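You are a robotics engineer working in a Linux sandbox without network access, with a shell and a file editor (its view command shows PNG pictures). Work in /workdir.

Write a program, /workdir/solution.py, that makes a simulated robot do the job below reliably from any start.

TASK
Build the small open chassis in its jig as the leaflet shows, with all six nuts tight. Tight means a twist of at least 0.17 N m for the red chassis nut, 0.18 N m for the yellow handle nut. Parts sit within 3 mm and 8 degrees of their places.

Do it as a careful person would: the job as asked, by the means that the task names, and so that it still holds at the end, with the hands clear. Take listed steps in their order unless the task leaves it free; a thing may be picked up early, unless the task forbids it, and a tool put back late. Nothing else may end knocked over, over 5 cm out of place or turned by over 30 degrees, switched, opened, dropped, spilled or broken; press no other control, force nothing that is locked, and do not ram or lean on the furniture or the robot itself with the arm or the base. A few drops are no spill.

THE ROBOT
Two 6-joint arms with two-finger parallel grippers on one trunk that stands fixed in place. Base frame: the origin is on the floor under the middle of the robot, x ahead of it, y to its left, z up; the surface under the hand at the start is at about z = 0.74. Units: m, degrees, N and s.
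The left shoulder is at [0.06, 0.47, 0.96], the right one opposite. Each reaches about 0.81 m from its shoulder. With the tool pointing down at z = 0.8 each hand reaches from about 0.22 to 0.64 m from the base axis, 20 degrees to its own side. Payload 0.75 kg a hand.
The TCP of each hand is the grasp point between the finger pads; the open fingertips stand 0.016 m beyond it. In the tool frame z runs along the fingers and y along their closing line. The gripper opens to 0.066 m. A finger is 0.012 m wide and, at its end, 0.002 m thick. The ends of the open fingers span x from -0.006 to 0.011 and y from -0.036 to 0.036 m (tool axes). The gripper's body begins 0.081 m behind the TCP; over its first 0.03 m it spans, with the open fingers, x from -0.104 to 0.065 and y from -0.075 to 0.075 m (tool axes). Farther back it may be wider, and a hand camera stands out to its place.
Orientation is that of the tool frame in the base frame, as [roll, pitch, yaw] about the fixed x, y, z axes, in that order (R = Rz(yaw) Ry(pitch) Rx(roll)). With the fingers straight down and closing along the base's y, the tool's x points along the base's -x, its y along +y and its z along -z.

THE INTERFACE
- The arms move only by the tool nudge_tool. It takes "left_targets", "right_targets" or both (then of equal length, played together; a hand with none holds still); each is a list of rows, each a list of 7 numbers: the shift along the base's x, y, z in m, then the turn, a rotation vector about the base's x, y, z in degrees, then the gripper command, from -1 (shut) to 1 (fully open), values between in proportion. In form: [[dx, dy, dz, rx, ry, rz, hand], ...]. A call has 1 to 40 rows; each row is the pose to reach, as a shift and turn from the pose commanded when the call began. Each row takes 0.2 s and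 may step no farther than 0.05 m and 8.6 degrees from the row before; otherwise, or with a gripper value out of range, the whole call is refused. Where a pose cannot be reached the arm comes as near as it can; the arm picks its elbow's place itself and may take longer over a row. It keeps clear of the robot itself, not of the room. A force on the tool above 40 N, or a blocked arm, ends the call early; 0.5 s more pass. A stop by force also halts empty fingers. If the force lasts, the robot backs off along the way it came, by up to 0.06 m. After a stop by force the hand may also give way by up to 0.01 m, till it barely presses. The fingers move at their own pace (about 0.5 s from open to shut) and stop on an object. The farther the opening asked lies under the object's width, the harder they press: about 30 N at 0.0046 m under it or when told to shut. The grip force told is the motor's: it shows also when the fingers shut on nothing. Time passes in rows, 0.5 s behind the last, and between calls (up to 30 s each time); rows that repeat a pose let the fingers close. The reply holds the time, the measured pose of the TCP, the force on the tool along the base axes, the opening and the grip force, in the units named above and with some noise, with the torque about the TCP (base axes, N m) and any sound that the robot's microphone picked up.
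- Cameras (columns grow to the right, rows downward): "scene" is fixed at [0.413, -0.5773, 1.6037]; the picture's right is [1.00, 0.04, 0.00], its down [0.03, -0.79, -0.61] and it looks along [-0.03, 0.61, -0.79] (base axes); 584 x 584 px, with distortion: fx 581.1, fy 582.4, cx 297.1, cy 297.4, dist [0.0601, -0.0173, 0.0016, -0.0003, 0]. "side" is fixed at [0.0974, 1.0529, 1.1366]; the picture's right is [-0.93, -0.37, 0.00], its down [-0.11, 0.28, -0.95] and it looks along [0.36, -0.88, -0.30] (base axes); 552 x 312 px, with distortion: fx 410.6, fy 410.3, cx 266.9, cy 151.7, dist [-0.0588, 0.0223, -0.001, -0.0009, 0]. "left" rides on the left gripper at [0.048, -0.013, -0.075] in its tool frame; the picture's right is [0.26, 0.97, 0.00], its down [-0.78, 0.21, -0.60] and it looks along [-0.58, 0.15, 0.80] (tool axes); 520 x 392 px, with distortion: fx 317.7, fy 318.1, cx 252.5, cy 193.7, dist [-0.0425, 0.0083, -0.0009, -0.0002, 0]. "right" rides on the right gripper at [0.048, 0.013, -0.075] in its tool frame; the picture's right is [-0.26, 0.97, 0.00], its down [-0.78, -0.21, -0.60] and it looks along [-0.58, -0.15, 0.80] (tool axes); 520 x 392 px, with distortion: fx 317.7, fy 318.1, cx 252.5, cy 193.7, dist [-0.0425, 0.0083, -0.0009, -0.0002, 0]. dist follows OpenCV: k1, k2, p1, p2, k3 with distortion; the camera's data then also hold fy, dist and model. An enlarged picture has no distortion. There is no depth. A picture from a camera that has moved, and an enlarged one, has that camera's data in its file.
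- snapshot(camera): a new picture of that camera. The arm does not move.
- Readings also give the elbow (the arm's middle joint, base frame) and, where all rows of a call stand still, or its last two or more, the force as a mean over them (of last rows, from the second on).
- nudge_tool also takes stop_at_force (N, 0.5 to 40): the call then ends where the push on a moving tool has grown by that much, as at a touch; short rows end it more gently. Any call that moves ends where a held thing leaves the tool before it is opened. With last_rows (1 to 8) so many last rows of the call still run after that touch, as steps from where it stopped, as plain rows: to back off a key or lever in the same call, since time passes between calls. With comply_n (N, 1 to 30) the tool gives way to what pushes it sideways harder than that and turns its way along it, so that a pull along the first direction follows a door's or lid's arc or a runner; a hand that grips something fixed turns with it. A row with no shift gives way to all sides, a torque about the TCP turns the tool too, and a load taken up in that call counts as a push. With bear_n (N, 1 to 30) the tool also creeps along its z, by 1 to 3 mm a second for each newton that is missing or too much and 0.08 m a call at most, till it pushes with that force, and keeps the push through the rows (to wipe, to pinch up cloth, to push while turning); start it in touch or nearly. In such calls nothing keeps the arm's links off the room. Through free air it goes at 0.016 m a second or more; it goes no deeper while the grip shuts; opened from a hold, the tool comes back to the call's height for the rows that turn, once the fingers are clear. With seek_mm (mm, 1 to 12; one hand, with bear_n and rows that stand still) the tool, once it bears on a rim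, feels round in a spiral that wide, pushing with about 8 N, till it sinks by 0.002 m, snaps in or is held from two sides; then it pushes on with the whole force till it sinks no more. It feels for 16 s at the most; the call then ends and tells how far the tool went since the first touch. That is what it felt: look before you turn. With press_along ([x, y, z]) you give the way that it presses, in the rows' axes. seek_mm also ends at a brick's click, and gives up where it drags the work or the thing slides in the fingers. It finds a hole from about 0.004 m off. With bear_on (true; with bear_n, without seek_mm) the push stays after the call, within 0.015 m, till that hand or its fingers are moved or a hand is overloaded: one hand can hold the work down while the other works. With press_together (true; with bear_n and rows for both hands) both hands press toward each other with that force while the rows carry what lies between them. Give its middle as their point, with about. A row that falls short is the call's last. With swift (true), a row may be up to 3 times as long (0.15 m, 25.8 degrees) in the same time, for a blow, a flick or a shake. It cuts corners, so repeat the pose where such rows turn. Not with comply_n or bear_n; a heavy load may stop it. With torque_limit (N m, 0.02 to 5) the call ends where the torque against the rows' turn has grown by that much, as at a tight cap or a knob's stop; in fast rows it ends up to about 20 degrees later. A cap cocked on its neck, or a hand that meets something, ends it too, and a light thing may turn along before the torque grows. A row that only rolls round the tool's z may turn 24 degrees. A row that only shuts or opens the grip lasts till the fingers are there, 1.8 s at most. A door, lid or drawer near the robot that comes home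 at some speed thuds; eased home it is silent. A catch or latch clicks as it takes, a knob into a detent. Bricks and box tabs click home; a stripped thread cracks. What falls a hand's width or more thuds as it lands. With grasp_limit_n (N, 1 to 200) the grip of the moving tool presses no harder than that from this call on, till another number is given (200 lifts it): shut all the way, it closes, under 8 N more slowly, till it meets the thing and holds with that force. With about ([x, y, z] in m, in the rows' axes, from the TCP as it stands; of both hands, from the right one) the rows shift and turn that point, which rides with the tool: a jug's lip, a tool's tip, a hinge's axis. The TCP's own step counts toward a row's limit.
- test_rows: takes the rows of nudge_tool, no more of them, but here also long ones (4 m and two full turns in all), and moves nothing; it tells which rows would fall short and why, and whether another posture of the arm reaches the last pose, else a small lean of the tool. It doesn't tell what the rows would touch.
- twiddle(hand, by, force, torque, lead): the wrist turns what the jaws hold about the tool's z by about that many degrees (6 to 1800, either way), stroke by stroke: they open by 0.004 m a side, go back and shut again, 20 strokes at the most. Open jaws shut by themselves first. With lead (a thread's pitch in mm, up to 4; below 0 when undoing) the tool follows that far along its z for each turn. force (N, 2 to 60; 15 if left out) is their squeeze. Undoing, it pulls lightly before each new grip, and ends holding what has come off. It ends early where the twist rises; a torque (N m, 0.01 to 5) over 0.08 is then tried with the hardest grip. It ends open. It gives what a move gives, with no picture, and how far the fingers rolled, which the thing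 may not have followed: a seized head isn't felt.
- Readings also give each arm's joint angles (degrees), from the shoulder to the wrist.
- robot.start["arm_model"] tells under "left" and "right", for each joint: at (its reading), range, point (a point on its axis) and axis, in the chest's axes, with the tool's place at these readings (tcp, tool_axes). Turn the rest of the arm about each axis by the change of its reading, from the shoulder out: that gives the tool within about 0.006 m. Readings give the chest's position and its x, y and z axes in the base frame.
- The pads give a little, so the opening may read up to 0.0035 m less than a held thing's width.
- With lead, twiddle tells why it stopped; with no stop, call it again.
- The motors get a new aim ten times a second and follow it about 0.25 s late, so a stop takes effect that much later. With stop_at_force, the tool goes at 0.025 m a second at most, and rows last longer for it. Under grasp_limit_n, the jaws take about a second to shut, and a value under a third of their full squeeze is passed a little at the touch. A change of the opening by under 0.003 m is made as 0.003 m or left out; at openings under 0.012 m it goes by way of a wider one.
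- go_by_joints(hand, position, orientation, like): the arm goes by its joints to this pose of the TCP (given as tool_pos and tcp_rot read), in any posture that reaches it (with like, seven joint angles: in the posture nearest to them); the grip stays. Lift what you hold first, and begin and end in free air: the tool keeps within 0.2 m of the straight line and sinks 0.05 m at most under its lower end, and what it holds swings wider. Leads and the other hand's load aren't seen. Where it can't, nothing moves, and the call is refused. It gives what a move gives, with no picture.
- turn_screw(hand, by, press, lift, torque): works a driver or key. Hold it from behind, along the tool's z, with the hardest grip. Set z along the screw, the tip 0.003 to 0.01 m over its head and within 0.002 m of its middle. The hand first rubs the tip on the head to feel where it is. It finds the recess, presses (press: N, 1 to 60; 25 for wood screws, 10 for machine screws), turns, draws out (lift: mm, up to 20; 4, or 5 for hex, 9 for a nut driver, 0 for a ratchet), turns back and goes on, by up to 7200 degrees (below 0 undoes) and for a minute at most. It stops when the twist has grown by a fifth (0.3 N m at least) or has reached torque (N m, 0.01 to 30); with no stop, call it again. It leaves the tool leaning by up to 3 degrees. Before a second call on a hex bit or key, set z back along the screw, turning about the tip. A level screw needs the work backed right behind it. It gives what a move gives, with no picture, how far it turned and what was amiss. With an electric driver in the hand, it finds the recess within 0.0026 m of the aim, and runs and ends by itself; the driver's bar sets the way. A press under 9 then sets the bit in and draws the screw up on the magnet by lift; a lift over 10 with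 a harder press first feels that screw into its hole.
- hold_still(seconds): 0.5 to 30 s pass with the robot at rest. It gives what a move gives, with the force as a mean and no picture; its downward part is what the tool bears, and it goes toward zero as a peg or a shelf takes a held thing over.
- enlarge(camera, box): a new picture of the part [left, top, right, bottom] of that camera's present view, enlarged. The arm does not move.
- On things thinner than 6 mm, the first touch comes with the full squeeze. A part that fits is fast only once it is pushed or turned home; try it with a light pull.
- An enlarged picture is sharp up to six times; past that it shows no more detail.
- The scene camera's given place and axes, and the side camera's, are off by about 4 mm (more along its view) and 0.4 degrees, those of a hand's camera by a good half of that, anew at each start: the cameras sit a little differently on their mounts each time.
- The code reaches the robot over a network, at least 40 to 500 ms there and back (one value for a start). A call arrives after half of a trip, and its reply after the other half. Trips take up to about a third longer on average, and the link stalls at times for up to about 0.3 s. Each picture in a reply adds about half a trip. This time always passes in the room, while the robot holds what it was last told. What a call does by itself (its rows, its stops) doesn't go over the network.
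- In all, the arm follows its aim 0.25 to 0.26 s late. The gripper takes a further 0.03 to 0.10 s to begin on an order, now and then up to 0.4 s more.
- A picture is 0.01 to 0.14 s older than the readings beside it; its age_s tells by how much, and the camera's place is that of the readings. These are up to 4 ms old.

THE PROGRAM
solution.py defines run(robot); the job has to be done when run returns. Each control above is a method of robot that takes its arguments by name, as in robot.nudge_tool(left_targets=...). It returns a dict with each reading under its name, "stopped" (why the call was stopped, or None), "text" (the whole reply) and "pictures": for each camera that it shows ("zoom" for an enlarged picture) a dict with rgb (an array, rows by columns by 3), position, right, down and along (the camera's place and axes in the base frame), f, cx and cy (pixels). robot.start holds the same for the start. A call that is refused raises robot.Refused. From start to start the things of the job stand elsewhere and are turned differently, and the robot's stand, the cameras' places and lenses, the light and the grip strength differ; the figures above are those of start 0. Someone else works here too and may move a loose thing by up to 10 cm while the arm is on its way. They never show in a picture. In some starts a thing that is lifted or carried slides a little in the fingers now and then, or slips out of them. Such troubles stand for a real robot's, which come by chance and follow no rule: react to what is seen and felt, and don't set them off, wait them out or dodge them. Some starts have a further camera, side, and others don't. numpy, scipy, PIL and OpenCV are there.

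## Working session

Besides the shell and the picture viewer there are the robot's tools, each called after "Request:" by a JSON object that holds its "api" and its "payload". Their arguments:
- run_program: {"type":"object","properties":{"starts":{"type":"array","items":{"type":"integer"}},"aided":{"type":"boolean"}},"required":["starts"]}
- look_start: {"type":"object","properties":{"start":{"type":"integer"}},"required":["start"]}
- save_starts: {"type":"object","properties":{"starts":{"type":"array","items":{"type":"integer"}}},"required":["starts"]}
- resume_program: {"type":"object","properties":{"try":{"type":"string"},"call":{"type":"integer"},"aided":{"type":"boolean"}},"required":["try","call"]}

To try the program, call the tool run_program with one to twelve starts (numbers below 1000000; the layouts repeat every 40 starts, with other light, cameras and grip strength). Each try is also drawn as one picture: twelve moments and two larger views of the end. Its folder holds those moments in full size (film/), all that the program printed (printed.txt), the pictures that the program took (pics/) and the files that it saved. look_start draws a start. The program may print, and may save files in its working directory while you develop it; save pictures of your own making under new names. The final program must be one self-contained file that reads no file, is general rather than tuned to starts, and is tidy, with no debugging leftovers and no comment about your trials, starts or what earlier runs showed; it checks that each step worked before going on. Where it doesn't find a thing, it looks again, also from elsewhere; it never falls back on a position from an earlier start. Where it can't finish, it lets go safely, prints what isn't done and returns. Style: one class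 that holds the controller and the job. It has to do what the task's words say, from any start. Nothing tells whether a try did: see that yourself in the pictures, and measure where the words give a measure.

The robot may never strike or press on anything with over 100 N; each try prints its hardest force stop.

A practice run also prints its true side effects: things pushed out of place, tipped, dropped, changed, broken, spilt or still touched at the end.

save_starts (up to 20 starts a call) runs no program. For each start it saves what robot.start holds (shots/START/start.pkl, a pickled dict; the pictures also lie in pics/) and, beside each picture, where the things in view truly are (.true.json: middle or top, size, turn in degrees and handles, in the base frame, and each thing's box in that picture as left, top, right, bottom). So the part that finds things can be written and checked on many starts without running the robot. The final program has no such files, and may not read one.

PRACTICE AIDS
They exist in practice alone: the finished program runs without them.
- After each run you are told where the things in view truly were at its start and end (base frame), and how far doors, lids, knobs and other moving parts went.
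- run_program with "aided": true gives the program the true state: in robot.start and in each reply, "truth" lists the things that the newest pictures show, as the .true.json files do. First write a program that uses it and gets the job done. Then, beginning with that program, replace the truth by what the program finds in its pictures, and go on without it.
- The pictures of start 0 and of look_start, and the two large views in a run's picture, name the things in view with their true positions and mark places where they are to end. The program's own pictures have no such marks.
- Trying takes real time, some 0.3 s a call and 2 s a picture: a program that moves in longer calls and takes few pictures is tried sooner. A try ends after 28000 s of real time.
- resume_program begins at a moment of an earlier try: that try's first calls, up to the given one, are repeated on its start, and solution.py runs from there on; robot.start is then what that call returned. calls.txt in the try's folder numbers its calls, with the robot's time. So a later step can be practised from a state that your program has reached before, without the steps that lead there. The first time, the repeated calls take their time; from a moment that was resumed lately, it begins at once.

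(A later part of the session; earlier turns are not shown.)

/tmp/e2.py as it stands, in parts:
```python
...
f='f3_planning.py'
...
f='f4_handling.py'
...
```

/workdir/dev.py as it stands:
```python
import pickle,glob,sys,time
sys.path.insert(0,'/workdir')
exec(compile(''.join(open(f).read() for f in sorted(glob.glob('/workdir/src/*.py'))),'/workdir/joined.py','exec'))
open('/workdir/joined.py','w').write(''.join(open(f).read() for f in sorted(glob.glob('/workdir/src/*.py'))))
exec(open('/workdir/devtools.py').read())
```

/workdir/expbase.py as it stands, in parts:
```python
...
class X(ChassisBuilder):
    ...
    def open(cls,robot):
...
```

Request:
{"api": "run_program", "payload": {"starts": [208,211,216,218,32,33,34,35,36,37,38,39]}}

```text
start 208: the program ran to its end; ended at 3145 s after 1759 calls; force stops 0; side effects: none; picture: runs/042_start208/film.png
truly, at the start (base frame, m): chassis foot middle [0.38, 0.438, 0.773], turned 31.0 degrees; chassis foot middle [0.267, -0.192, 0.773], turned -115.0 degrees; chassis foot middle [0.298, -0.353, 0.773], turned 44.0 degrees; chassis foot middle [0.324, -0.215, 0.773], turned 179.0 degrees; long black rail middle [0.333, 0.136, 0.755], turned 180.0 degrees; black cross rail middle [0.41, 0.282, 0.791], turned 0.0 degrees; silver upright middle [0.409, 0.177, 0.77], turned 81.0 degrees; blue board carrier middle [0.422, -0.274, 0.748], turned 6.0 degrees; long black rail middle [0.412, 0.236, 0.755], turned -1.0 degrees; black cross rail middle [0.33, 0.361, 0.791], turned 15.0 degrees; silver upright middle [0.253, 0.205, 0.77], turned 147.0 degrees; blue board carrier middle [0.619, -0.298, 0.748], turned 169.0 degrees; orange carrying handle middle [0.423, -0.168, 0.758], turned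 -2.0 degrees; red chassis nut middle [0.643, -0.385, 0.747], turned 174.0 degrees; red chassis nut middle [0.255, -0.272, 0.747], turned -72.0 degrees; red chassis nut middle [0.459, -0.362, 0.747], turned -131.0 degrees
truly, at the end (base frame, m): chassis foot middle [0.49, 0.09, 0.781], turned -1.0 degrees; chassis foot middle [0.49, -0.09, 0.781], turned 180.0 degrees; chassis foot middle [0.37, -0.09, 0.781], turned 88.0 degrees; chassis foot middle [0.37, 0.09, 0.781], turned -92.0 degrees; long black rail middle [0.371, 0.0, 0.778], turned 90.0 degrees; black cross rail middle [0.429, 0.09, 0.834], turned 0.0 degrees; silver upright middle [0.431, -0.09, 0.833], turned 0.0 degrees; blue board carrier middle [0.43, -0.036, 0.791], turned 180.0 degrees; long black rail middle [0.49, -0.001, 0.778], turned -90.0 degrees; black cross rail middle [0.431, -0.09, 0.834], turned 180.0 degrees; silver upright middle [0.429, 0.09, 0.833], turned 91.0 degrees; blue board carrier middle [0.43, 0.035, 0.791], turned -180.0 degrees; orange carrying handle middle [0.43, 0.001, 0.881], turned 90.0 degrees; red chassis nut middle [0.49, 0.09, 0.81], turned -128.0 degrees; red chassis nut middle [0.37, -0.09, 0.81], turned -69.0 degrees; red chassis nut middle [0.49, -0.09, 0.81], turned -122.0 degrees
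Setback: the right hand is held up on its way
Setback: stopped in row 5 (right hand): the held thing left the tool; the commanded pose is now the measured one
The chassis is built and its six nuts are tight.

start 211: the program ran to its end; ended at 3926 s after 2119 calls; force stops 0; side effects: none; picture: runs/042_start211/film.png
truly, at the start (base frame, m): chassis foot middle [0.318, 0.024, 0.773], turned -133.0 degrees; chassis foot middle [0.397, 0.415, 0.773], turned 29.0 degrees; chassis foot middle [0.301, -0.039, 0.773], turned 91.0 degrees; chassis foot middle [0.346, -0.027, 0.773], turned -131.0 degrees; long black rail middle [0.313, 0.35, 0.755], turned 84.0 degrees; black cross rail middle [0.508, 0.357, 0.791], turned 1.0 degrees; silver upright middle [0.495, 0.442, 0.77], turned 19.0 degrees; blue board carrier middle [0.498, -0.168, 0.748], turned -2.0 degrees; long black rail middle [0.48, 0.266, 0.755], turned 21.0 degrees; black cross rail middle [0.539, 0.4, 0.791], turned -3.0 degrees; silver upright middle [0.353, 0.079, 0.77], turned 104.0 degrees; blue board carrier middle [0.544, -0.331, 0.748], turned 175.0 degrees; orange carrying handle middle [0.465, -0.121, 0.758], turned 3.0 degrees; red chassis nut middle [0.386, -0.274, 0.747], turned 177.0 degrees; red chassis nut middle [0.342, -0.171, 0.747], turned -40.0 degrees; red chassis nut middle [0.624, -0.395, 0.747], turned 61.0 degrees
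truly, at the end (base frame, m): chassis foot middle [0.42, -0.04, 0.781], turned -92.0 degrees; chassis foot middle [0.42, 0.14, 0.781], turned -2.0 degrees; chassis foot middle [0.54, -0.04, 0.781], turned 88.0 degrees; chassis foot middle [0.54, 0.14, 0.781], turned -92.0 degrees; long black rail middle [0.539, 0.05, 0.778], turned 90.0 degrees; black cross rail middle [0.481, -0.041, 0.834], turned 0.0 degrees; silver upright middle [0.481, 0.139, 0.833], turned 0.0 degrees; blue board carrier middle [0.48, 0.084, 0.791], turned -180.0 degrees; long black rail middle [0.42, 0.05, 0.778], turned 90.0 degrees; black cross rail middle [0.48, 0.14, 0.834], turned -180.0 degrees; silver upright middle [0.481, -0.04, 0.833], turned 0.0 degrees; blue board carrier middle [0.48, 0.015, 0.791], turned 180.0 degrees; orange carrying handle middle [0.48, 0.05, 0.881], turned 90.0 degrees; red chassis nut middle [0.42, -0.04, 0.81], turned -178.0 degrees; red chassis nut middle [0.54, 0.14, 0.81], turned -61.0 degrees; red chassis nut middle [0.54, -0.04, 0.81], turned 86.0 degrees
Setback: the foot has left the right hand
Setback: stopped in row 5 (left hand): the held thing left the tool; the commanded pose is now the measured one
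The chassis is built and its six nuts are tight.

start 216: the program ran to its end; ended at 3536 s after 1933 calls; force stops 0; side effects: none; picture: runs/042_start216/film.png
truly, at the start (base frame, m): chassis foot middle [0.252, 0.395, 0.773], turned -59.0 degrees; chassis foot middle [0.305, 0.225, 0.773], turned -66.0 degrees; chassis foot middle [0.277, -0.189, 0.773], turned 127.0 degrees; chassis foot middle [0.243, -0.075, 0.773], turned 64.0 degrees; long black rail middle [0.384, 0.285, 0.755], turned 0.0 degrees; black cross rail middle [0.492, 0.399, 0.791], turned -9.0 degrees; silver upright middle [0.377, 0.523, 0.77], turned 28.0 degrees; blue board carrier middle [0.437, -0.134, 0.748], turned 4.0 degrees; long black rail middle [0.318, 0.339, 0.755], turned -173.0 degrees; black cross rail middle [0.543, 0.467, 0.791], turned -13.0 degrees; silver upright middle [0.258, 0.515, 0.77], turned -20.0 degrees; blue board carrier middle [0.482, -0.208, 0.748], turned 2.0 degrees; orange carrying handle middle [0.405, -0.056, 0.758], turned -14.0 degrees; red chassis nut middle [0.332, -0.182, 0.747], turned -31.0 degrees; red chassis nut middle [0.389, -0.257, 0.747], turned -39.0 degrees; red chassis nut middle [0.276, -0.314, 0.747], turned -77.0 degrees
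truly, at the end (base frame, m): chassis foot middle [0.49, 0.19, 0.781], turned -92.0 degrees; chassis foot middle [0.49, 0.01, 0.781], turned -91.0 degrees; chassis foot middle [0.37, 0.01, 0.781], turned 179.0 degrees; long black rail middle [0.491, 0.099, 0.778], turned -90.0 degrees; black cross rail middle [0.429, 0.009, 0.834], turned 0.0 degrees; silver upright middle [0.43, 0.009, 0.833], turned -90.0 degrees; blue board carrier middle [0.431, 0.065, 0.791], turned 0.0 degrees; long black rail middle [0.371, 0.099, 0.778], turned 90.0 degrees; black cross rail middle [0.43, 0.19, 0.834], turned 0.0 degrees; silver upright middle [0.43, 0.19, 0.833], turned 0.0 degrees; blue board carrier middle [0.431, 0.134, 0.791], turned 179.0 degrees; orange carrying handle middle [0.43, 0.1, 0.881], turned -90.0 degrees; red chassis nut middle [0.49, 0.01, 0.81], turned 18.0 degrees; red chassis nut middle [0.49, 0.19, 0.81], turned -2.0 degrees; red chassis nut middle [0.37, 0.01, 0.81], turned -77.0 degrees; red chassis nut middle [0.37, 0.19, 0.81], turned 109.0 degrees
Setback: the red nut has not come tight
Setback: stopped in row 16 (left hand): the held thing left the tool; the commanded pose is now the measured one
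Setback: the yellow nut has not come tight
Setback: the yellow nut has not come tight
The chassis is built and its six nuts are tight.

start 218: the program ran to its end; ended at 3175 s after 1956 calls; force stops 0; side effects: none; picture: runs/042_start218/film.png
truly, at the start (base frame, m): chassis foot middle [0.252, 0.027, 0.773], turned 82.0 degrees; chassis foot middle [0.299, -0.054, 0.773], turned -164.0 degrees; chassis foot middle [0.336, -0.274, 0.773], turned -37.0 degrees; chassis foot middle [0.255, -0.12, 0.773], turned -77.0 degrees; long black rail middle [0.316, 0.226, 0.755], turned 24.0 degrees; black cross rail middle [0.415, 0.326, 0.791], turned 3.0 degrees; silver upright middle [0.462, 0.261, 0.77], turned 70.0 degrees; blue board carrier middle [0.381, -0.195, 0.748], turned -7.0 degrees; long black rail middle [0.399, 0.483, 0.755], turned 161.0 degrees; black cross rail middle [0.557, 0.391, 0.791], turned 13.0 degrees; silver upright middle [0.41, 0.373, 0.77], turned 124.0 degrees; blue board carrier middle [0.562, -0.378, 0.748], turned 102.0 degrees; orange carrying handle middle [0.401, -0.13, 0.758], turned 1.0 degrees; red chassis nut middle [0.317, -0.428, 0.747], turned 61.0 degrees; red chassis nut middle [0.659, -0.19, 0.747], turned -1.0 degrees; red chassis nut middle [0.395, -0.248, 0.747], turned 96.0 degrees
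truly, at the end (base frame, m): chassis foot middle [0.37, 0.14, 0.781], turned -2.0 degrees; chassis foot middle [0.49, 0.14, 0.781], turned -92.0 degrees; chassis foot middle [0.49, -0.04, 0.781], turned -1.0 degrees; chassis foot middle [0.37, -0.04, 0.781], turned -2.0 degrees; long black rail middle [0.37, 0.05, 0.778], turned -90.0 degrees; black cross rail middle [0.43, 0.14, 0.834], turned 0.0 degrees; silver upright middle [0.431, 0.14, 0.833], turned 90.0 degrees; blue board carrier middle [0.43, 0.015, 0.791], turned 0.0 degrees; long black rail middle [0.491, 0.049, 0.778], turned 90.0 degrees; black cross rail middle [0.431, -0.041, 0.834], turned 0.0 degrees; silver upright middle [0.431, -0.04, 0.833], turned 90.0 degrees; blue board carrier middle [0.431, 0.084, 0.791], turned 180.0 degrees; orange carrying handle middle [0.431, 0.05, 0.881], turned 90.0 degrees; red chassis nut middle [0.49, 0.14, 0.81], turned 111.0 degrees; red chassis nut middle [0.37, 0.14, 0.81], turned -13.0 degrees; red chassis nut middle [0.49, -0.04, 0.81], turned 110.0 degrees
Setback: the hand's camera does not see the long rail
Setback: the long rail is not where it was
The chassis is built and its six nuts are tight.

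start 32: the program ran to its end; ended at 3510 s after 1945 calls; force stops 0; side effects: none; picture: runs/042_start32/film.png
truly, at the start (base frame, m): chassis foot middle [0.235, 0.189, 0.773], turned 52.0 degrees; chassis foot middle [0.28, 0.135, 0.773], turned 95.0 degrees; chassis foot middle [0.329, -0.349, 0.773], turned -53.0 degrees; chassis foot middle [0.295, -0.164, 0.773], turned 67.0 degrees; long black rail middle [0.402, 0.217, 0.755], turned 0.0 degrees; black cross rail middle [0.569, 0.334, 0.791], turned -18.0 degrees; silver upright middle [0.24, 0.12, 0.77], turned 2.0 degrees; blue board carrier middle [0.396, -0.205, 0.748], turned 147.0 degrees; long black rail middle [0.357, 0.294, 0.755], turned -6.0 degrees; black cross rail middle [0.435, 0.417, 0.791], turned 14.0 degrees; silver upright middle [0.377, 0.345, 0.77], turned 141.0 degrees; blue board carrier middle [0.422, -0.349, 0.748], turned 76.0 degrees; orange carrying handle middle [0.407, -0.11, 0.758], turned 2.0 degrees; red chassis nut middle [0.29, -0.424, 0.747], turned -157.0 degrees; red chassis nut middle [0.536, -0.408, 0.747], turned -44.0 degrees; red chassis nut middle [0.639, -0.341, 0.747], turned -29.0 degrees
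truly, at the end (base frame, m): chassis foot middle [0.37, 0.14, 0.781], turned 88.0 degrees; chassis foot middle [0.49, 0.14, 0.781], turned 88.0 degrees; chassis foot middle [0.37, -0.04, 0.781], turned -1.0 degrees; chassis foot middle [0.49, -0.04, 0.781], turned -2.0 degrees; long black rail middle [0.49, 0.05, 0.778], turned -90.0 degrees; black cross rail middle [0.431, -0.041, 0.834], turned 0.0 degrees; silver upright middle [0.431, -0.04, 0.833], turned 0.0 degrees; blue board carrier middle [0.43, 0.084, 0.791], turned 0.0 degrees; long black rail middle [0.369, 0.05, 0.778], turned -90.0 degrees; black cross rail middle [0.43, 0.14, 0.834], turned 0.0 degrees; silver upright middle [0.43, 0.139, 0.833], turned 180.0 degrees; blue board carrier middle [0.43, 0.015, 0.791], turned 0.0 degrees; orange carrying handle middle [0.431, 0.05, 0.881], turned 90.0 degrees; red chassis nut middle [0.37, -0.04, 0.81], turned -134.0 degrees; red chassis nut middle [0.49, 0.14, 0.81], turned 13.0 degrees; red chassis nut middle [0.37, 0.14, 0.81], turned -27.0 degrees
The chassis is built and its six nuts are tight.

start 33: the program ran to its end; ended at 3305 s after 2047 calls; force stops 0; side effects: none; picture: runs/042_start33/film.png
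truly, at the start (base frame, m): chassis foot middle [0.32, 0.288, 0.773], turned -9.0 degrees; chassis foot middle [0.311, -0.172, 0.773], turned -131.0 degrees; chassis foot middle [0.301, 0.014, 0.773], turned 3.0 degrees; chassis foot middle [0.355, -0.103, 0.773], turned -146.0 degrees; long black rail middle [0.469, 0.117, 0.755], turned -9.0 degrees; black cross rail middle [0.47, 0.247, 0.791], turned -3.0 degrees; silver upright middle [0.339, 0.181, 0.77], turned -15.0 degrees; blue board carrier middle [0.386, -0.283, 0.748], turned 0.0 degrees; long black rail middle [0.545, 0.191, 0.755], turned 7.0 degrees; black cross rail middle [0.551, 0.335, 0.791], turned 8.0 degrees; silver upright middle [0.315, 0.084, 0.77], turned 93.0 degrees; blue board carrier middle [0.423, -0.48, 0.748], turned -44.0 degrees; orange carrying handle middle [0.41, -0.226, 0.758], turned 4.0 degrees; red chassis nut middle [0.473, -0.391, 0.747], turned 147.0 degrees; red chassis nut middle [0.694, -0.441, 0.747], turned 143.0 degrees; red chassis nut middle [0.292, -0.094, 0.747], turned -58.0 degrees
truly, at the end (base frame, m): chassis foot middle [0.42, 0.04, 0.781], turned -91.0 degrees; chassis foot middle [0.54, -0.14, 0.781], turned 178.0 degrees; chassis foot middle [0.54, 0.04, 0.781], turned 0.0 degrees; chassis foot middle [0.42, -0.14, 0.781], turned -92.0 degrees; long black rail middle [0.54, -0.051, 0.778], turned -90.0 degrees; black cross rail middle [0.481, -0.14, 0.834], turned -180.0 degrees; silver upright middle [0.481, -0.14, 0.833], turned -90.0 degrees; blue board carrier middle [0.48, -0.016, 0.791], turned 0.0 degrees; long black rail middle [0.421, -0.051, 0.778], turned -90.0 degrees; black cross rail middle [0.479, 0.039, 0.834], turned 0.0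 degrees; silver upright middle [0.48, 0.039, 0.833], turned 90.0 degrees; blue board carrier middle [0.481, -0.085, 0.791], turned 0.0 degrees; orange carrying handle middle [0.48, -0.05, 0.881], turned 90.0 degrees; red chassis nut middle [0.54, -0.14, 0.81], turned 174.0 degrees; red chassis nut middle [0.42, -0.14, 0.81], turned 170.0 degrees; red chassis nut middle [0.54, 0.04, 0.81], turned -58.0 degrees
Setback: stopped in row 6 (left hand): the held thing left the tool; the commanded pose is now the measured one
The chassis is built and its six nuts are tight.

start 34: the program ran to its end; ended at 3184 s after 1869 calls; force stops 0; side effects: none; picture: runs/042_start34/film.png
truly, at the start (base frame, m): chassis foot middle [0.32, 0.138, 0.773], turned 59.0 degrees; chassis foot middle [0.283, 0.043, 0.773], turned 138.0 degrees; chassis foot middle [0.287, -0.231, 0.773], turned 17.0 degrees; chassis foot middle [0.254, 0.15, 0.773], turned 137.0 degrees; long black rail middle [0.394, 0.182, 0.755], turned -1.0 degrees; black cross rail middle [0.458, 0.281, 0.791], turned -13.0 degrees; silver upright middle [0.285, 0.292, 0.77], turned -84.0 degrees; blue board carrier middle [0.292, -0.339, 0.748], turned -92.0 degrees; long black rail middle [0.349, 0.227, 0.755], turned 1.0 degrees; black cross rail middle [0.389, 0.377, 0.791], turned 14.0 degrees; silver upright middle [0.593, 0.268, 0.77], turned 46.0 degrees; blue board carrier middle [0.405, -0.281, 0.748], turned 28.0 degrees; orange carrying handle middle [0.397, -0.172, 0.758], turned 1.0 degrees; red chassis nut middle [0.259, -0.176, 0.747], turned -106.0 degrees; red chassis nut middle [0.651, -0.283, 0.747], turned -53.0 degrees; red chassis nut middle [0.619, -0.391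, 0.747], turned 51.0 degrees
truly, at the end (base frame, m): chassis foot middle [0.37, -0.09, 0.781], turned 88.0 degrees; chassis foot middle [0.49, 0.09, 0.781], turned 178.0 degrees; chassis foot middle [0.49, -0.09, 0.781], turned -2.0 degrees; chassis foot middle [0.37, 0.09, 0.781], turned 179.0 degrees; long black rail middle [0.49, -0.001, 0.778], turned -90.0 degrees; black cross rail middle [0.429, 0.089, 0.834], turned 0.0 degrees; silver upright middle [0.43, 0.09, 0.833], turned -90.0 degrees; blue board carrier middle [0.431, 0.035, 0.791], turned 180.0 degrees; long black rail middle [0.37, 0.0, 0.778], turned -90.0 degrees; black cross rail middle [0.431, -0.09, 0.834], turned 180.0 degrees; silver upright middle [0.431, -0.09, 0.833], turned 0.0 degrees; blue board carrier middle [0.43, -0.035, 0.791], turned 0.0 degrees; orange carrying handle middle [0.43, 0.0, 0.881], turned 90.0 degrees; red chassis nut middle [0.49, 0.09, 0.81], turned -102.0 degrees; red chassis nut middle [0.37, 0.09, 0.81], turned -25.0 degrees; red chassis nut middle [0.37, -0.09, 0.81], turned 88.0 degrees
Setback: the fingers did not close on the red nut
The chassis is built and its six nuts are tight.

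start 35: the program ran to its end; ended at 3973 s after 2109 calls; force stops 0; side effects: none; picture: runs/042_start35/film.png
truly, at the start (base frame, m): chassis foot middle [0.329, 0.001, 0.773], turned 77.0 degrees; chassis foot middle [0.573, 0.292, 0.773], turned -64.0 degrees; chassis foot middle [0.302, 0.161, 0.773], turned 114.0 degrees; chassis foot middle [0.302, -0.201, 0.773], turned 161.0 degrees; long black rail middle [0.482, 0.222, 0.755], turned -7.0 degrees; black cross rail middle [0.548, 0.348, 0.791], turned -6.0 degrees; silver upright middle [0.389, 0.36, 0.77], turned -45.0 degrees; blue board carrier middle [0.389, -0.243, 0.748], turned -94.0 degrees; long black rail middle [0.427, 0.275, 0.755], turned -2.0 degrees; black cross rail middle [0.627, 0.398, 0.791], turned -6.0 degrees; silver upright middle [0.323, 0.367, 0.77], turned -81.0 degrees; blue board carrier middle [0.626, -0.337, 0.748], turned 132.0 degrees; orange carrying handle middle [0.476, -0.129, 0.758], turned 8.0 degrees; red chassis nut middle [0.45, -0.375, 0.747], turned -66.0 degrees; red chassis nut middle [0.585, -0.224, 0.747], turned 139.0 degrees; red chassis nut middle [0.448, -0.256, 0.747], turned 132.0 degrees
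truly, at the end (base frame, m): chassis foot middle [0.54, -0.04, 0.781], turned 90.0 degrees; chassis foot middle [0.42, 0.14, 0.781], turned -2.0 degrees; chassis foot middle [0.54, 0.14, 0.781], turned 178.0 degrees; chassis foot middle [0.42, -0.04, 0.781], turned 179.0 degrees; long black rail middle [0.54, 0.05, 0.778], turned -89.0 degrees; black cross rail middle [0.48, 0.14, 0.834], turned 0.0 degrees; silver upright middle [0.481, -0.04, 0.833], turned 0.0 degrees; blue board carrier middle [0.48, 0.085, 0.791], turned 0.0 degrees; long black rail middle [0.42, 0.05, 0.778], turned -90.0 degrees; black cross rail middle [0.481, -0.04, 0.834], turned 180.0 degrees; silver upright middle [0.48, 0.14, 0.833], turned -90.0 degrees; blue board carrier middle [0.48, 0.015, 0.791], turned 180.0 degrees; orange carrying handle middle [0.481, 0.05, 0.881], turned 90.0 degrees; red chassis nut middle [0.42, -0.04, 0.81], turned -58.0 degrees; red chassis nut middle [0.54, -0.04, 0.81], turned 152.0 degrees; red chassis nut middle [0.42, 0.14, 0.81], turned -165.0 degrees
Setback: the hand's camera does not see the red nut
The chassis is built and its six nuts are tight.

start 36: the program ran to its end; ended at 3521 s after 2231 calls; force stops 0; side effects: none; picture: runs/042_start36/film.png
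truly, at the start (base frame, m): chassis foot middle [0.491, -0.178, 0.773], turned 99.0 degrees; chassis foot middle [0.448, 0.304, 0.773], turned -17.0 degrees; chassis foot middle [0.296, 0.007, 0.773], turned -41.0 degrees; chassis foot middle [0.457, -0.276, 0.773], turned 148.0 degrees; long black rail middle [0.458, 0.178, 0.755], turned 0.0 degrees; black cross rail middle [0.617, 0.247, 0.791], turned 1.0 degrees; silver upright middle [0.644, 0.352, 0.77], turned 169.0 degrees; blue board carrier middle [0.626, -0.413, 0.748], turned 175.0 degrees; long black rail middle [0.308, 0.282, 0.755], turned 99.0 degrees; black cross rail middle [0.434, 0.377, 0.791], turned -23.0 degrees; silver upright middle [0.377, 0.242, 0.77], turned 58.0 degrees; blue board carrier middle [0.453, -0.414, 0.748], turned -25.0 degrees; orange carrying handle middle [0.304, -0.382, 0.758], turned -83.0 degrees; red chassis nut middle [0.304, -0.183, 0.747], turned -121.0 degrees; red chassis nut middle [0.558, -0.268, 0.747], turned 39.0 degrees; red chassis nut middle [0.416, -0.172, 0.747], turned 53.0 degrees
truly, at the end (base frame, m): chassis foot middle [0.54, -0.09, 0.781], turned 88.0 degrees; chassis foot middle [0.42, 0.09, 0.781], turned -2.0 degrees; chassis foot middle [0.54, 0.09, 0.781], turned -1.0 degrees; chassis foot middle [0.42, -0.09, 0.781], turned 178.0 degrees; long black rail middle [0.54, -0.001, 0.778], turned -90.0 degrees; black cross rail middle [0.481, -0.091, 0.834], turned -180.0 degrees; silver upright middle [0.48, 0.089, 0.833], turned -180.0 degrees; blue board carrier middle [0.48, 0.035, 0.791], turned 180.0 degrees; long black rail middle [0.42, 0.0, 0.778], turned 90.0 degrees; black cross rail middle [0.48, 0.089, 0.834], turned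 0.0 degrees; silver upright middle [0.481, -0.091, 0.833], turned 0.0 degrees; blue board carrier middle [0.48, -0.035, 0.791], turned 0.0 degrees; orange carrying handle middle [0.48, 0.0, 0.881], turned -90.0 degrees; red chassis nut middle [0.54, 0.09, 0.81], turned -121.0 degrees; red chassis nut middle [0.54, -0.09, 0.81], turned 44.0 degrees; red chassis nut middle [0.42, -0.09, 0.81], turned 64.0 degrees
The chassis is built and its six nuts are tight.

start 37: the program ran to its end; ended at 2792 s after 1677 calls; force stops 0; side effects: none; picture: runs/042_start37/film.png
truly, at the start (base frame, m): chassis foot middle [0.325, 0.228, 0.773], turned -165.0 degrees; chassis foot middle [0.262, 0.272, 0.773], turned -112.0 degrees; chassis foot middle [0.292, 0.46, 0.773], turned -98.0 degrees; chassis foot middle [0.298, 0.057, 0.773], turned 16.0 degrees; long black rail middle [0.407, 0.322, 0.755], turned 4.0 degrees; black cross rail middle [0.507, 0.446, 0.791], turned 14.0 degrees; silver upright middle [0.399, 0.505, 0.77], turned 98.0 degrees; blue board carrier middle [0.458, -0.091, 0.748], turned -6.0 degrees; long black rail middle [0.384, 0.387, 0.755], turned 4.0 degrees; black cross rail middle [0.51, 0.524, 0.791], turned -19.0 degrees; silver upright middle [0.259, 0.198, 0.77], turned -176.0 degrees; blue board carrier middle [0.497, -0.166, 0.748], turned 169.0 degrees; orange carrying handle middle [0.321, 0.001, 0.758], turned -7.0 degrees; red chassis nut middle [0.605, -0.34, 0.747], turned -172.0 degrees; red chassis nut middle [0.369, -0.248, 0.747], turned 164.0 degrees; red chassis nut middle [0.268, -0.097, 0.747], turned 177.0 degrees
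truly, at the end (base frame, m): chassis foot middle [0.37, 0.24, 0.781], turned 178.0 degrees; chassis foot middle [0.49, 0.24, 0.781], turned 179.0 degrees; chassis foot middle [0.37, 0.06, 0.781], turned 179.0 degrees; chassis foot middle [0.49, 0.06, 0.781], turned 90.0 degrees; long black rail middle [0.371, 0.149, 0.778], turned -90.0 degrees; black cross rail middle [0.43, 0.06, 0.834], turned 0.0 degrees; silver upright middle [0.43, 0.06, 0.833], turned -1.0 degrees; blue board carrier middle [0.43, 0.185, 0.791], turned 180.0 degrees; long black rail middle [0.49, 0.149, 0.778], turned -90.0 degrees; black cross rail middle [0.43, 0.239, 0.834], turned 0.0 degrees; silver upright middle [0.43, 0.239, 0.833], turned -90.0 degrees; blue board carrier middle [0.43, 0.113, 0.791], turned 0.0 degrees; orange carrying handle middle [0.43, 0.15, 0.881], turned -90.0 degrees; red chassis nut middle [0.37, 0.06, 0.81], turned -148.0 degrees; red chassis nut middle [0.49, 0.24, 0.81], turned -158.0 degrees; red chassis nut middle [0.49, 0.06, 0.81], turned -166.0 degrees
The chassis is built and its six nuts are tight.

start 38: the program ran to its end; ended at 3320 s after 2049 calls; force stops 0; side effects: none; picture: runs/042_start38/film.png
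truly, at the start (base frame, m): chassis foot middle [0.323, 0.002, 0.773], turned 126.0 degrees; chassis foot middle [0.405, 0.351, 0.773], turned 53.0 degrees; chassis foot middle [0.341, 0.096, 0.773], turned -82.0 degrees; chassis foot middle [0.479, -0.32, 0.773], turned 12.0 degrees; long black rail middle [0.45, 0.252, 0.755], turned 2.0 degrees; black cross rail middle [0.519, 0.325, 0.791], turned -16.0 degrees; silver upright middle [0.407, 0.508, 0.77], turned -58.0 degrees; blue board carrier middle [0.495, -0.183, 0.748], turned -5.0 degrees; long black rail middle [0.302, 0.237, 0.755], turned 80.0 degrees; black cross rail middle [0.573, 0.414, 0.791], turned -20.0 degrees; silver upright middle [0.628, 0.335, 0.77], turned 59.0 degrees; blue board carrier middle [0.345, -0.224, 0.748], turned -69.0 degrees; orange carrying handle middle [0.461, -0.111, 0.758], turned -10.0 degrees; red chassis nut middle [0.629, -0.208, 0.747], turned -161.0 degrees; red chassis nut middle [0.423, -0.282, 0.747], turned 42.0 degrees; red chassis nut middle [0.684, -0.279, 0.747], turned 30.0 degrees
truly, at the end (base frame, m): chassis foot middle [0.54, -0.04, 0.781], turned 88.0 degrees; chassis foot middle [0.54, 0.14, 0.781], turned 88.0 degrees; chassis foot middle [0.42, 0.14, 0.781], turned -2.0 degrees; chassis foot middle [0.42, -0.04, 0.781], turned 88.0 degrees; long black rail middle [0.54, 0.05, 0.778], turned -90.0 degrees; black cross rail middle [0.48, 0.14, 0.834], turned 0.0 degrees; silver upright middle [0.481, 0.139, 0.833], turned -90.0 degrees; blue board carrier middle [0.48, 0.015, 0.791], turned 0.0 degrees; long black rail middle [0.42, 0.05, 0.778], turned 91.0 degrees; black cross rail middle [0.48, -0.04, 0.834], turned 0.0 degrees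; silver upright middle [0.48, -0.04, 0.833], turned 0.0 degrees; blue board carrier middle [0.48, 0.084, 0.791], turned 0.0 degrees; orange carrying handle middle [0.48, 0.05, 0.881], turned 90.0 degrees; red chassis nut middle [0.54, -0.04, 0.81], turned -142.0 degrees; red chassis nut middle [0.54, 0.14, 0.81], turned 40.0 degrees; red chassis nut middle [0.42, 0.14, 0.81], turned 61.0 degrees
Setback: the fingers did not close on the red nut
The chassis is built and its six nuts are tight.

start 39: the program ran to its end; ended at 4405 s after 2401 calls; force stops 0; side effects: none; picture: runs/042_start39/film.png
truly, at the start (base frame, m): chassis foot middle [0.368, 0.056, 0.773], turned -12.0 degrees; chassis foot middle [0.606, 0.142, 0.773], turned -9.0 degrees; chassis foot middle [0.373, -0.368, 0.773], turned -140.0 degrees; chassis foot middle [0.373, -0.181, 0.773], turned 176.0 degrees; long black rail middle [0.51, 0.187, 0.755], turned -1.0 degrees; black cross rail middle [0.55, 0.291, 0.791], turned -2.0 degrees; silver upright middle [0.516, 0.396, 0.77], turned -98.0 degrees; blue board carrier middle [0.411, -0.227, 0.748], turned -2.0 degrees; long black rail middle [0.506, 0.244, 0.755], turned -2.0 degrees; black cross rail middle [0.62, 0.333, 0.791], turned -3.0 degrees; silver upright middle [0.457, 0.442, 0.77], turned 87.0 degrees; blue board carrier middle [0.562, -0.29, 0.748], turned -23.0 degrees; orange carrying handle middle [0.511, -0.163, 0.758], turned 5.0 degrees; red chassis nut middle [0.674, -0.425, 0.747], turned -21.0 degrees; red chassis nut middle [0.503, -0.419, 0.747], turned 28.0 degrees; red chassis nut middle [0.361, -0.098, 0.747], turned -52.0 degrees
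truly, at the end (base frame, m): chassis foot middle [0.59, 0.09, 0.781], turned 0.0 degrees; chassis foot middle [0.47, 0.09, 0.781], turned -1.0 degrees; chassis foot middle [0.47, -0.09, 0.781], turned -92.0 degrees; chassis foot middle [0.59, -0.09, 0.781], turned 178.0 degrees; long black rail middle [0.59, -0.001, 0.778], turned -90.0 degrees; black cross rail middle [0.53, 0.09, 0.834], turned 0.0 degrees; silver upright middle [0.53, 0.089, 0.833], turned 0.0 degrees; blue board carrier middle [0.53, -0.035, 0.791], turned 0.0 degrees; long black rail middle [0.47, -0.001, 0.778], turned -90.0 degrees; black cross rail middle [0.53, -0.09, 0.834], turned 179.0 degrees; silver upright middle [0.53, -0.089, 0.833], turned 0.0 degrees; blue board carrier middle [0.53, 0.035, 0.791], turned 0.0 degrees; orange carrying handle middle [0.531, 0.001, 0.881], turned 90.0 degrees; red chassis nut middle [0.59, -0.09, 0.81], turned 5.0 degrees; red chassis nut middle [0.47, 0.09, 0.81], turned 111.0 degrees; red chassis nut middle [0.59, 0.09, 0.81], turned -90.0 degrees
Setback: the foot has left the right hand
Setback: stopped in row 5 (right hand): the held thing left the tool; the commanded pose is now the measured one
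Setback: the hand's camera does not see the red nut
Setback: stopped in row 6 (right hand): the held thing left the tool; the commanded pose is now the measured one
The chassis is built and its six nuts are tight.
```

View /workdir/runs/042_start216/film.png

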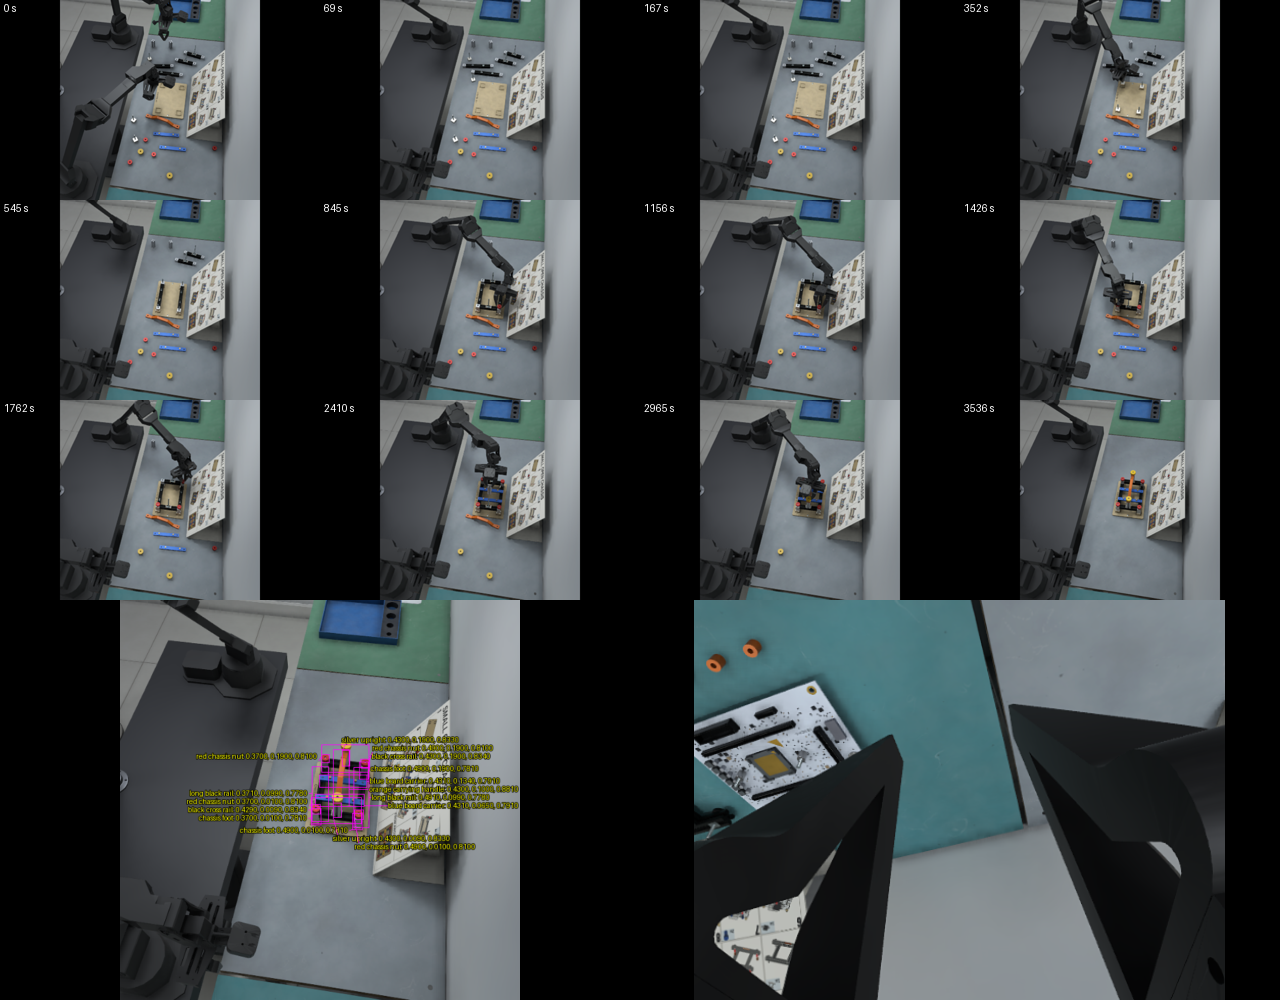

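```bash
cd /workdir && cp solution.py solution_042.py; ls runs/042_start216 runs/042_start216/film; ls runs/042_start216/pics | wc -l; tail -30 runs/042_start216/calls.txt | cut -c1-200; cat r15.py; cat util.py | head -40
```

```text
runs/042_start216:
calls.txt
film
film.png
pics
printed.txt
solution.py

runs/042_start216/film:
00_0s.png
01_69s.png
02_167s.png
03_352s.png
04_545s.png
05_845s.png
06_1156s.png
07_1426s.png
08_1762s.png
09_2410s.png
10_2965s.png
11_3536s.png
1200
1904 3471.8 s nudge_tool
1905 3480.6 s nudge_tool
1906 3485.3 s nudge_tool
1907 3494.1 s nudge_tool
1908 3498.9 s nudge_tool
1909 3499.1 s enlarge
1910 3499.4 s enlarge
1911 3499.7 s enlarge
1912 3501.7 s nudge_tool
1913 3503.1 s nudge_tool
1914 3504.4 s nudge_tool
1915 3505.8 s nudge_tool
1916 3507.1 s nudge_tool
1917 3508.5 s nudge_tool
1918 3511.3 s nudge_tool
1919 3512.8 s nudge_tool
1920 3514.2 s nudge_tool
1921 3515.5 s nudge_tool
1922 3516.8 s nudge_tool
1923 3518.2 s nudge_tool
1924 3519.3 s nudge_tool
1925 3521.0 s nudge_tool
1926 3521.2 s enlarge
1927 3521.6 s enlarge
1928 3521.9 s enlarge
1929 3531.6 s nudge_tool
1930 3533.5 s nudge_tool
1931 3533.7 s enlarge
1932 3534.1 s enlarge
1933 3535.7 s hold_still
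from dbg import *
d=sys.argv[1]; pm=picmap(d); ks=[k for k in sorted(pm) if int(sys.argv[2])<=k<=int(sys.argv[3])]; print(ks)
tile([loadpic(pm[k])['rgb'] for k in ks],3,'/tmp/v.png')
import numpy as np, cv2, json, pickle, glob
def proj(p,X):
    X=np.asarray(X,float)-np.asarray(p['position'])
    z=X@np.asarray(p['along']); x=X@np.asarray(p['right'])/z; y=X@np.asarray(p['down'])/z
    if p.get('dist') is not None:
        k1,k2,p1,p2,k3=p['dist']; r=x*x+y*y; g=1+r*(k1+r*(k2+r*k3))
        x,y=x*g+2*p1*x*y+p2*(r+2*x*x), y*g+p1*(r+2*y*y)+2*p2*x*y
    return np.stack([p['f']*x+p['cx'],p.get('fy',p['f'])*y+p['cy']],-1)
def ortho(p,z=0.748,x0=0.15,x1=0.85,y0=-0.6,y1=0.7,res=0.002):
    xs=np.arange(x1,x0,-res); ys=np.arange(y1,y0,-res)
    X,Y=np.meshgrid(xs,ys,indexing='ij'); uv=proj(p,np.stack([X,Y,np.full_like(X,z)],-1)).astype(np.float32)
    return cv2.remap(p['rgb'],uv[...,0],uv[...,1],cv2.INTER_LINEAR)
def loadpic(fn):
    j=json.load(open(fn[:-3]+'json')); 
    for k in ('position','right','down','along'): j[k]=np.array(j[k])
    j['rgb']=cv2.imread(fn)[...,::-1].copy(); return j
def tile(ims,cols,fn):
    h=max(i.shape[0] for i in ims); w=max(i.shape[1] for i in ims); rows=-(-len(ims)//cols)
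    W=np.zeros((h*rows,w*cols,3),np.uint8)
    for k,i in enumerate(ims):
        if i.ndim==2: i=np.dstack([i]*3)
        W[h*(k//cols):h*(k//cols)+i.shape[0],w*(k%cols):w*(k%cols)+i.shape[1]]=i
    cv2.imwrite(fn,W[...,::-1])
def plot(panels,fn,w=900,h=220,cols=2):
    ims=[]; C=[(200,0,0),(0,140,0),(0,0,220),(200,120,0),(160,0,160),(0,150,150),(0,0,0)]
    for title,series in panels:
        im=np.full((h,w,3),255,np.uint8)
        series=[(np.arange(len(s)),np.asarray(s,float)) if not isinstance(s,tuple) else (np.asarray(s[0],float),np.asarray(s[1],float)) for s in series]
        x0=min(s[0].min() for s in series);x1=max(s[0].max() for s in series);y0=min(s[1].min() for s in series);y1=max(s[1].max() for s in series)+1e-9
        for k in range(5):
            y=h-10-k*(h-30)//4; cv2.line(im,(45,y),(w,y),(225,225,225)); cv2.putText(im,'%.3g'%(y0+k*(y1-y0)/4),(0,y),0,0.4,(0,0,0))
        for (x,y),c in zip(series,C*3):
            P=np.c_[50+(x-x0)/(x1-x0+1e-9)*(w-60),h-10-(y-y0)/(y1-y0)*(h-30)].astype(np.int32)
            cv2.polylines(im,[P],False,c,1,cv2.LINE_AA)
            for p in P: cv2.circle(im,tuple(int(v) for v in p),2,c,-1)
        cv2.putText(im,title+'  x %.3g..%.3g'%(x0,x1),(50,12),0,0.45,(0,0,0)); ims.append(im)
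    tile(ims,cols,fn)
```

```bash
cd /workdir && ls runs/042_start216/pics | sort -n | tail -4; cat > z1.py <<'E'
from dbg import *
J={208:(.43,0),211:(.48,.05),216:(.43,.1),218:(.43,.05),32:(.43,.05),33:(.48,-.05),34:(.43,0),35:(.48,.05),36:(.48,0),37:(.43,.15),38:(.48,.05),39:(.53,0)}
for k in J:
    d=f'042_start{k}'
    n=sum(l.split()[3:4]==['enlarge'] for l in open(f'runs/{d}/calls.txt'))
    pics=sorted(glob.glob(f'runs/{d}/pics/*_zoom.png'),key=lambda f:int(f.split('/')[-1].split('_')[0]))
    print(k,n,len(pics),pics[:1],pics[-1:])
E
OMP_NUM_THREADS=1 python3 z1.py
```

```text
2002_zoom.json
2002_zoom.png
2003_zoom.json
2003_zoom.png
208 526 526 ['runs/042_start208/pics/002_zoom.png'] ['runs/042_start208/pics/1828_zoom.png']
211 531 531 ['runs/042_start211/pics/002_zoom.png'] ['runs/042_start211/pics/2190_zoom.png']
216 596 596 ['runs/042_start216/pics/002_zoom.png'] ['runs/042_start216/pics/2003_zoom.png']
218 597 597 ['runs/042_start218/pics/002_zoom.png'] ['runs/042_start218/pics/2022_zoom.png']
32 571 571 ['runs/042_start32/pics/002_zoom.png'] ['runs/042_start32/pics/2015_zoom.png']
33 521 521 ['runs/042_start33/pics/002_zoom.png'] ['runs/042_start33/pics/2114_zoom.png']
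34 553 553 ['runs/042_start34/pics/002_zoom.png'] ['runs/042_start34/pics/1937_zoom.png']
35 545 545 ['runs/042_start35/pics/002_zoom.png'] ['runs/042_start35/pics/2179_zoom.png']
36 518 518 ['runs/042_start36/pics/002_zoom.png'] ['runs/042_start36/pics/2301_zoom.png']
37 516 516 ['runs/042_start37/pics/002_zoom.png'] ['runs/042_start37/pics/1742_zoom.png']
38 526 526 ['runs/042_start38/pics/002_zoom.png'] ['runs/042_start38/pics/2116_zoom.png']
39 586 586 ['runs/042_start39/pics/002_zoom.png'] ['runs/042_start39/pics/2473_zoom.png']
```

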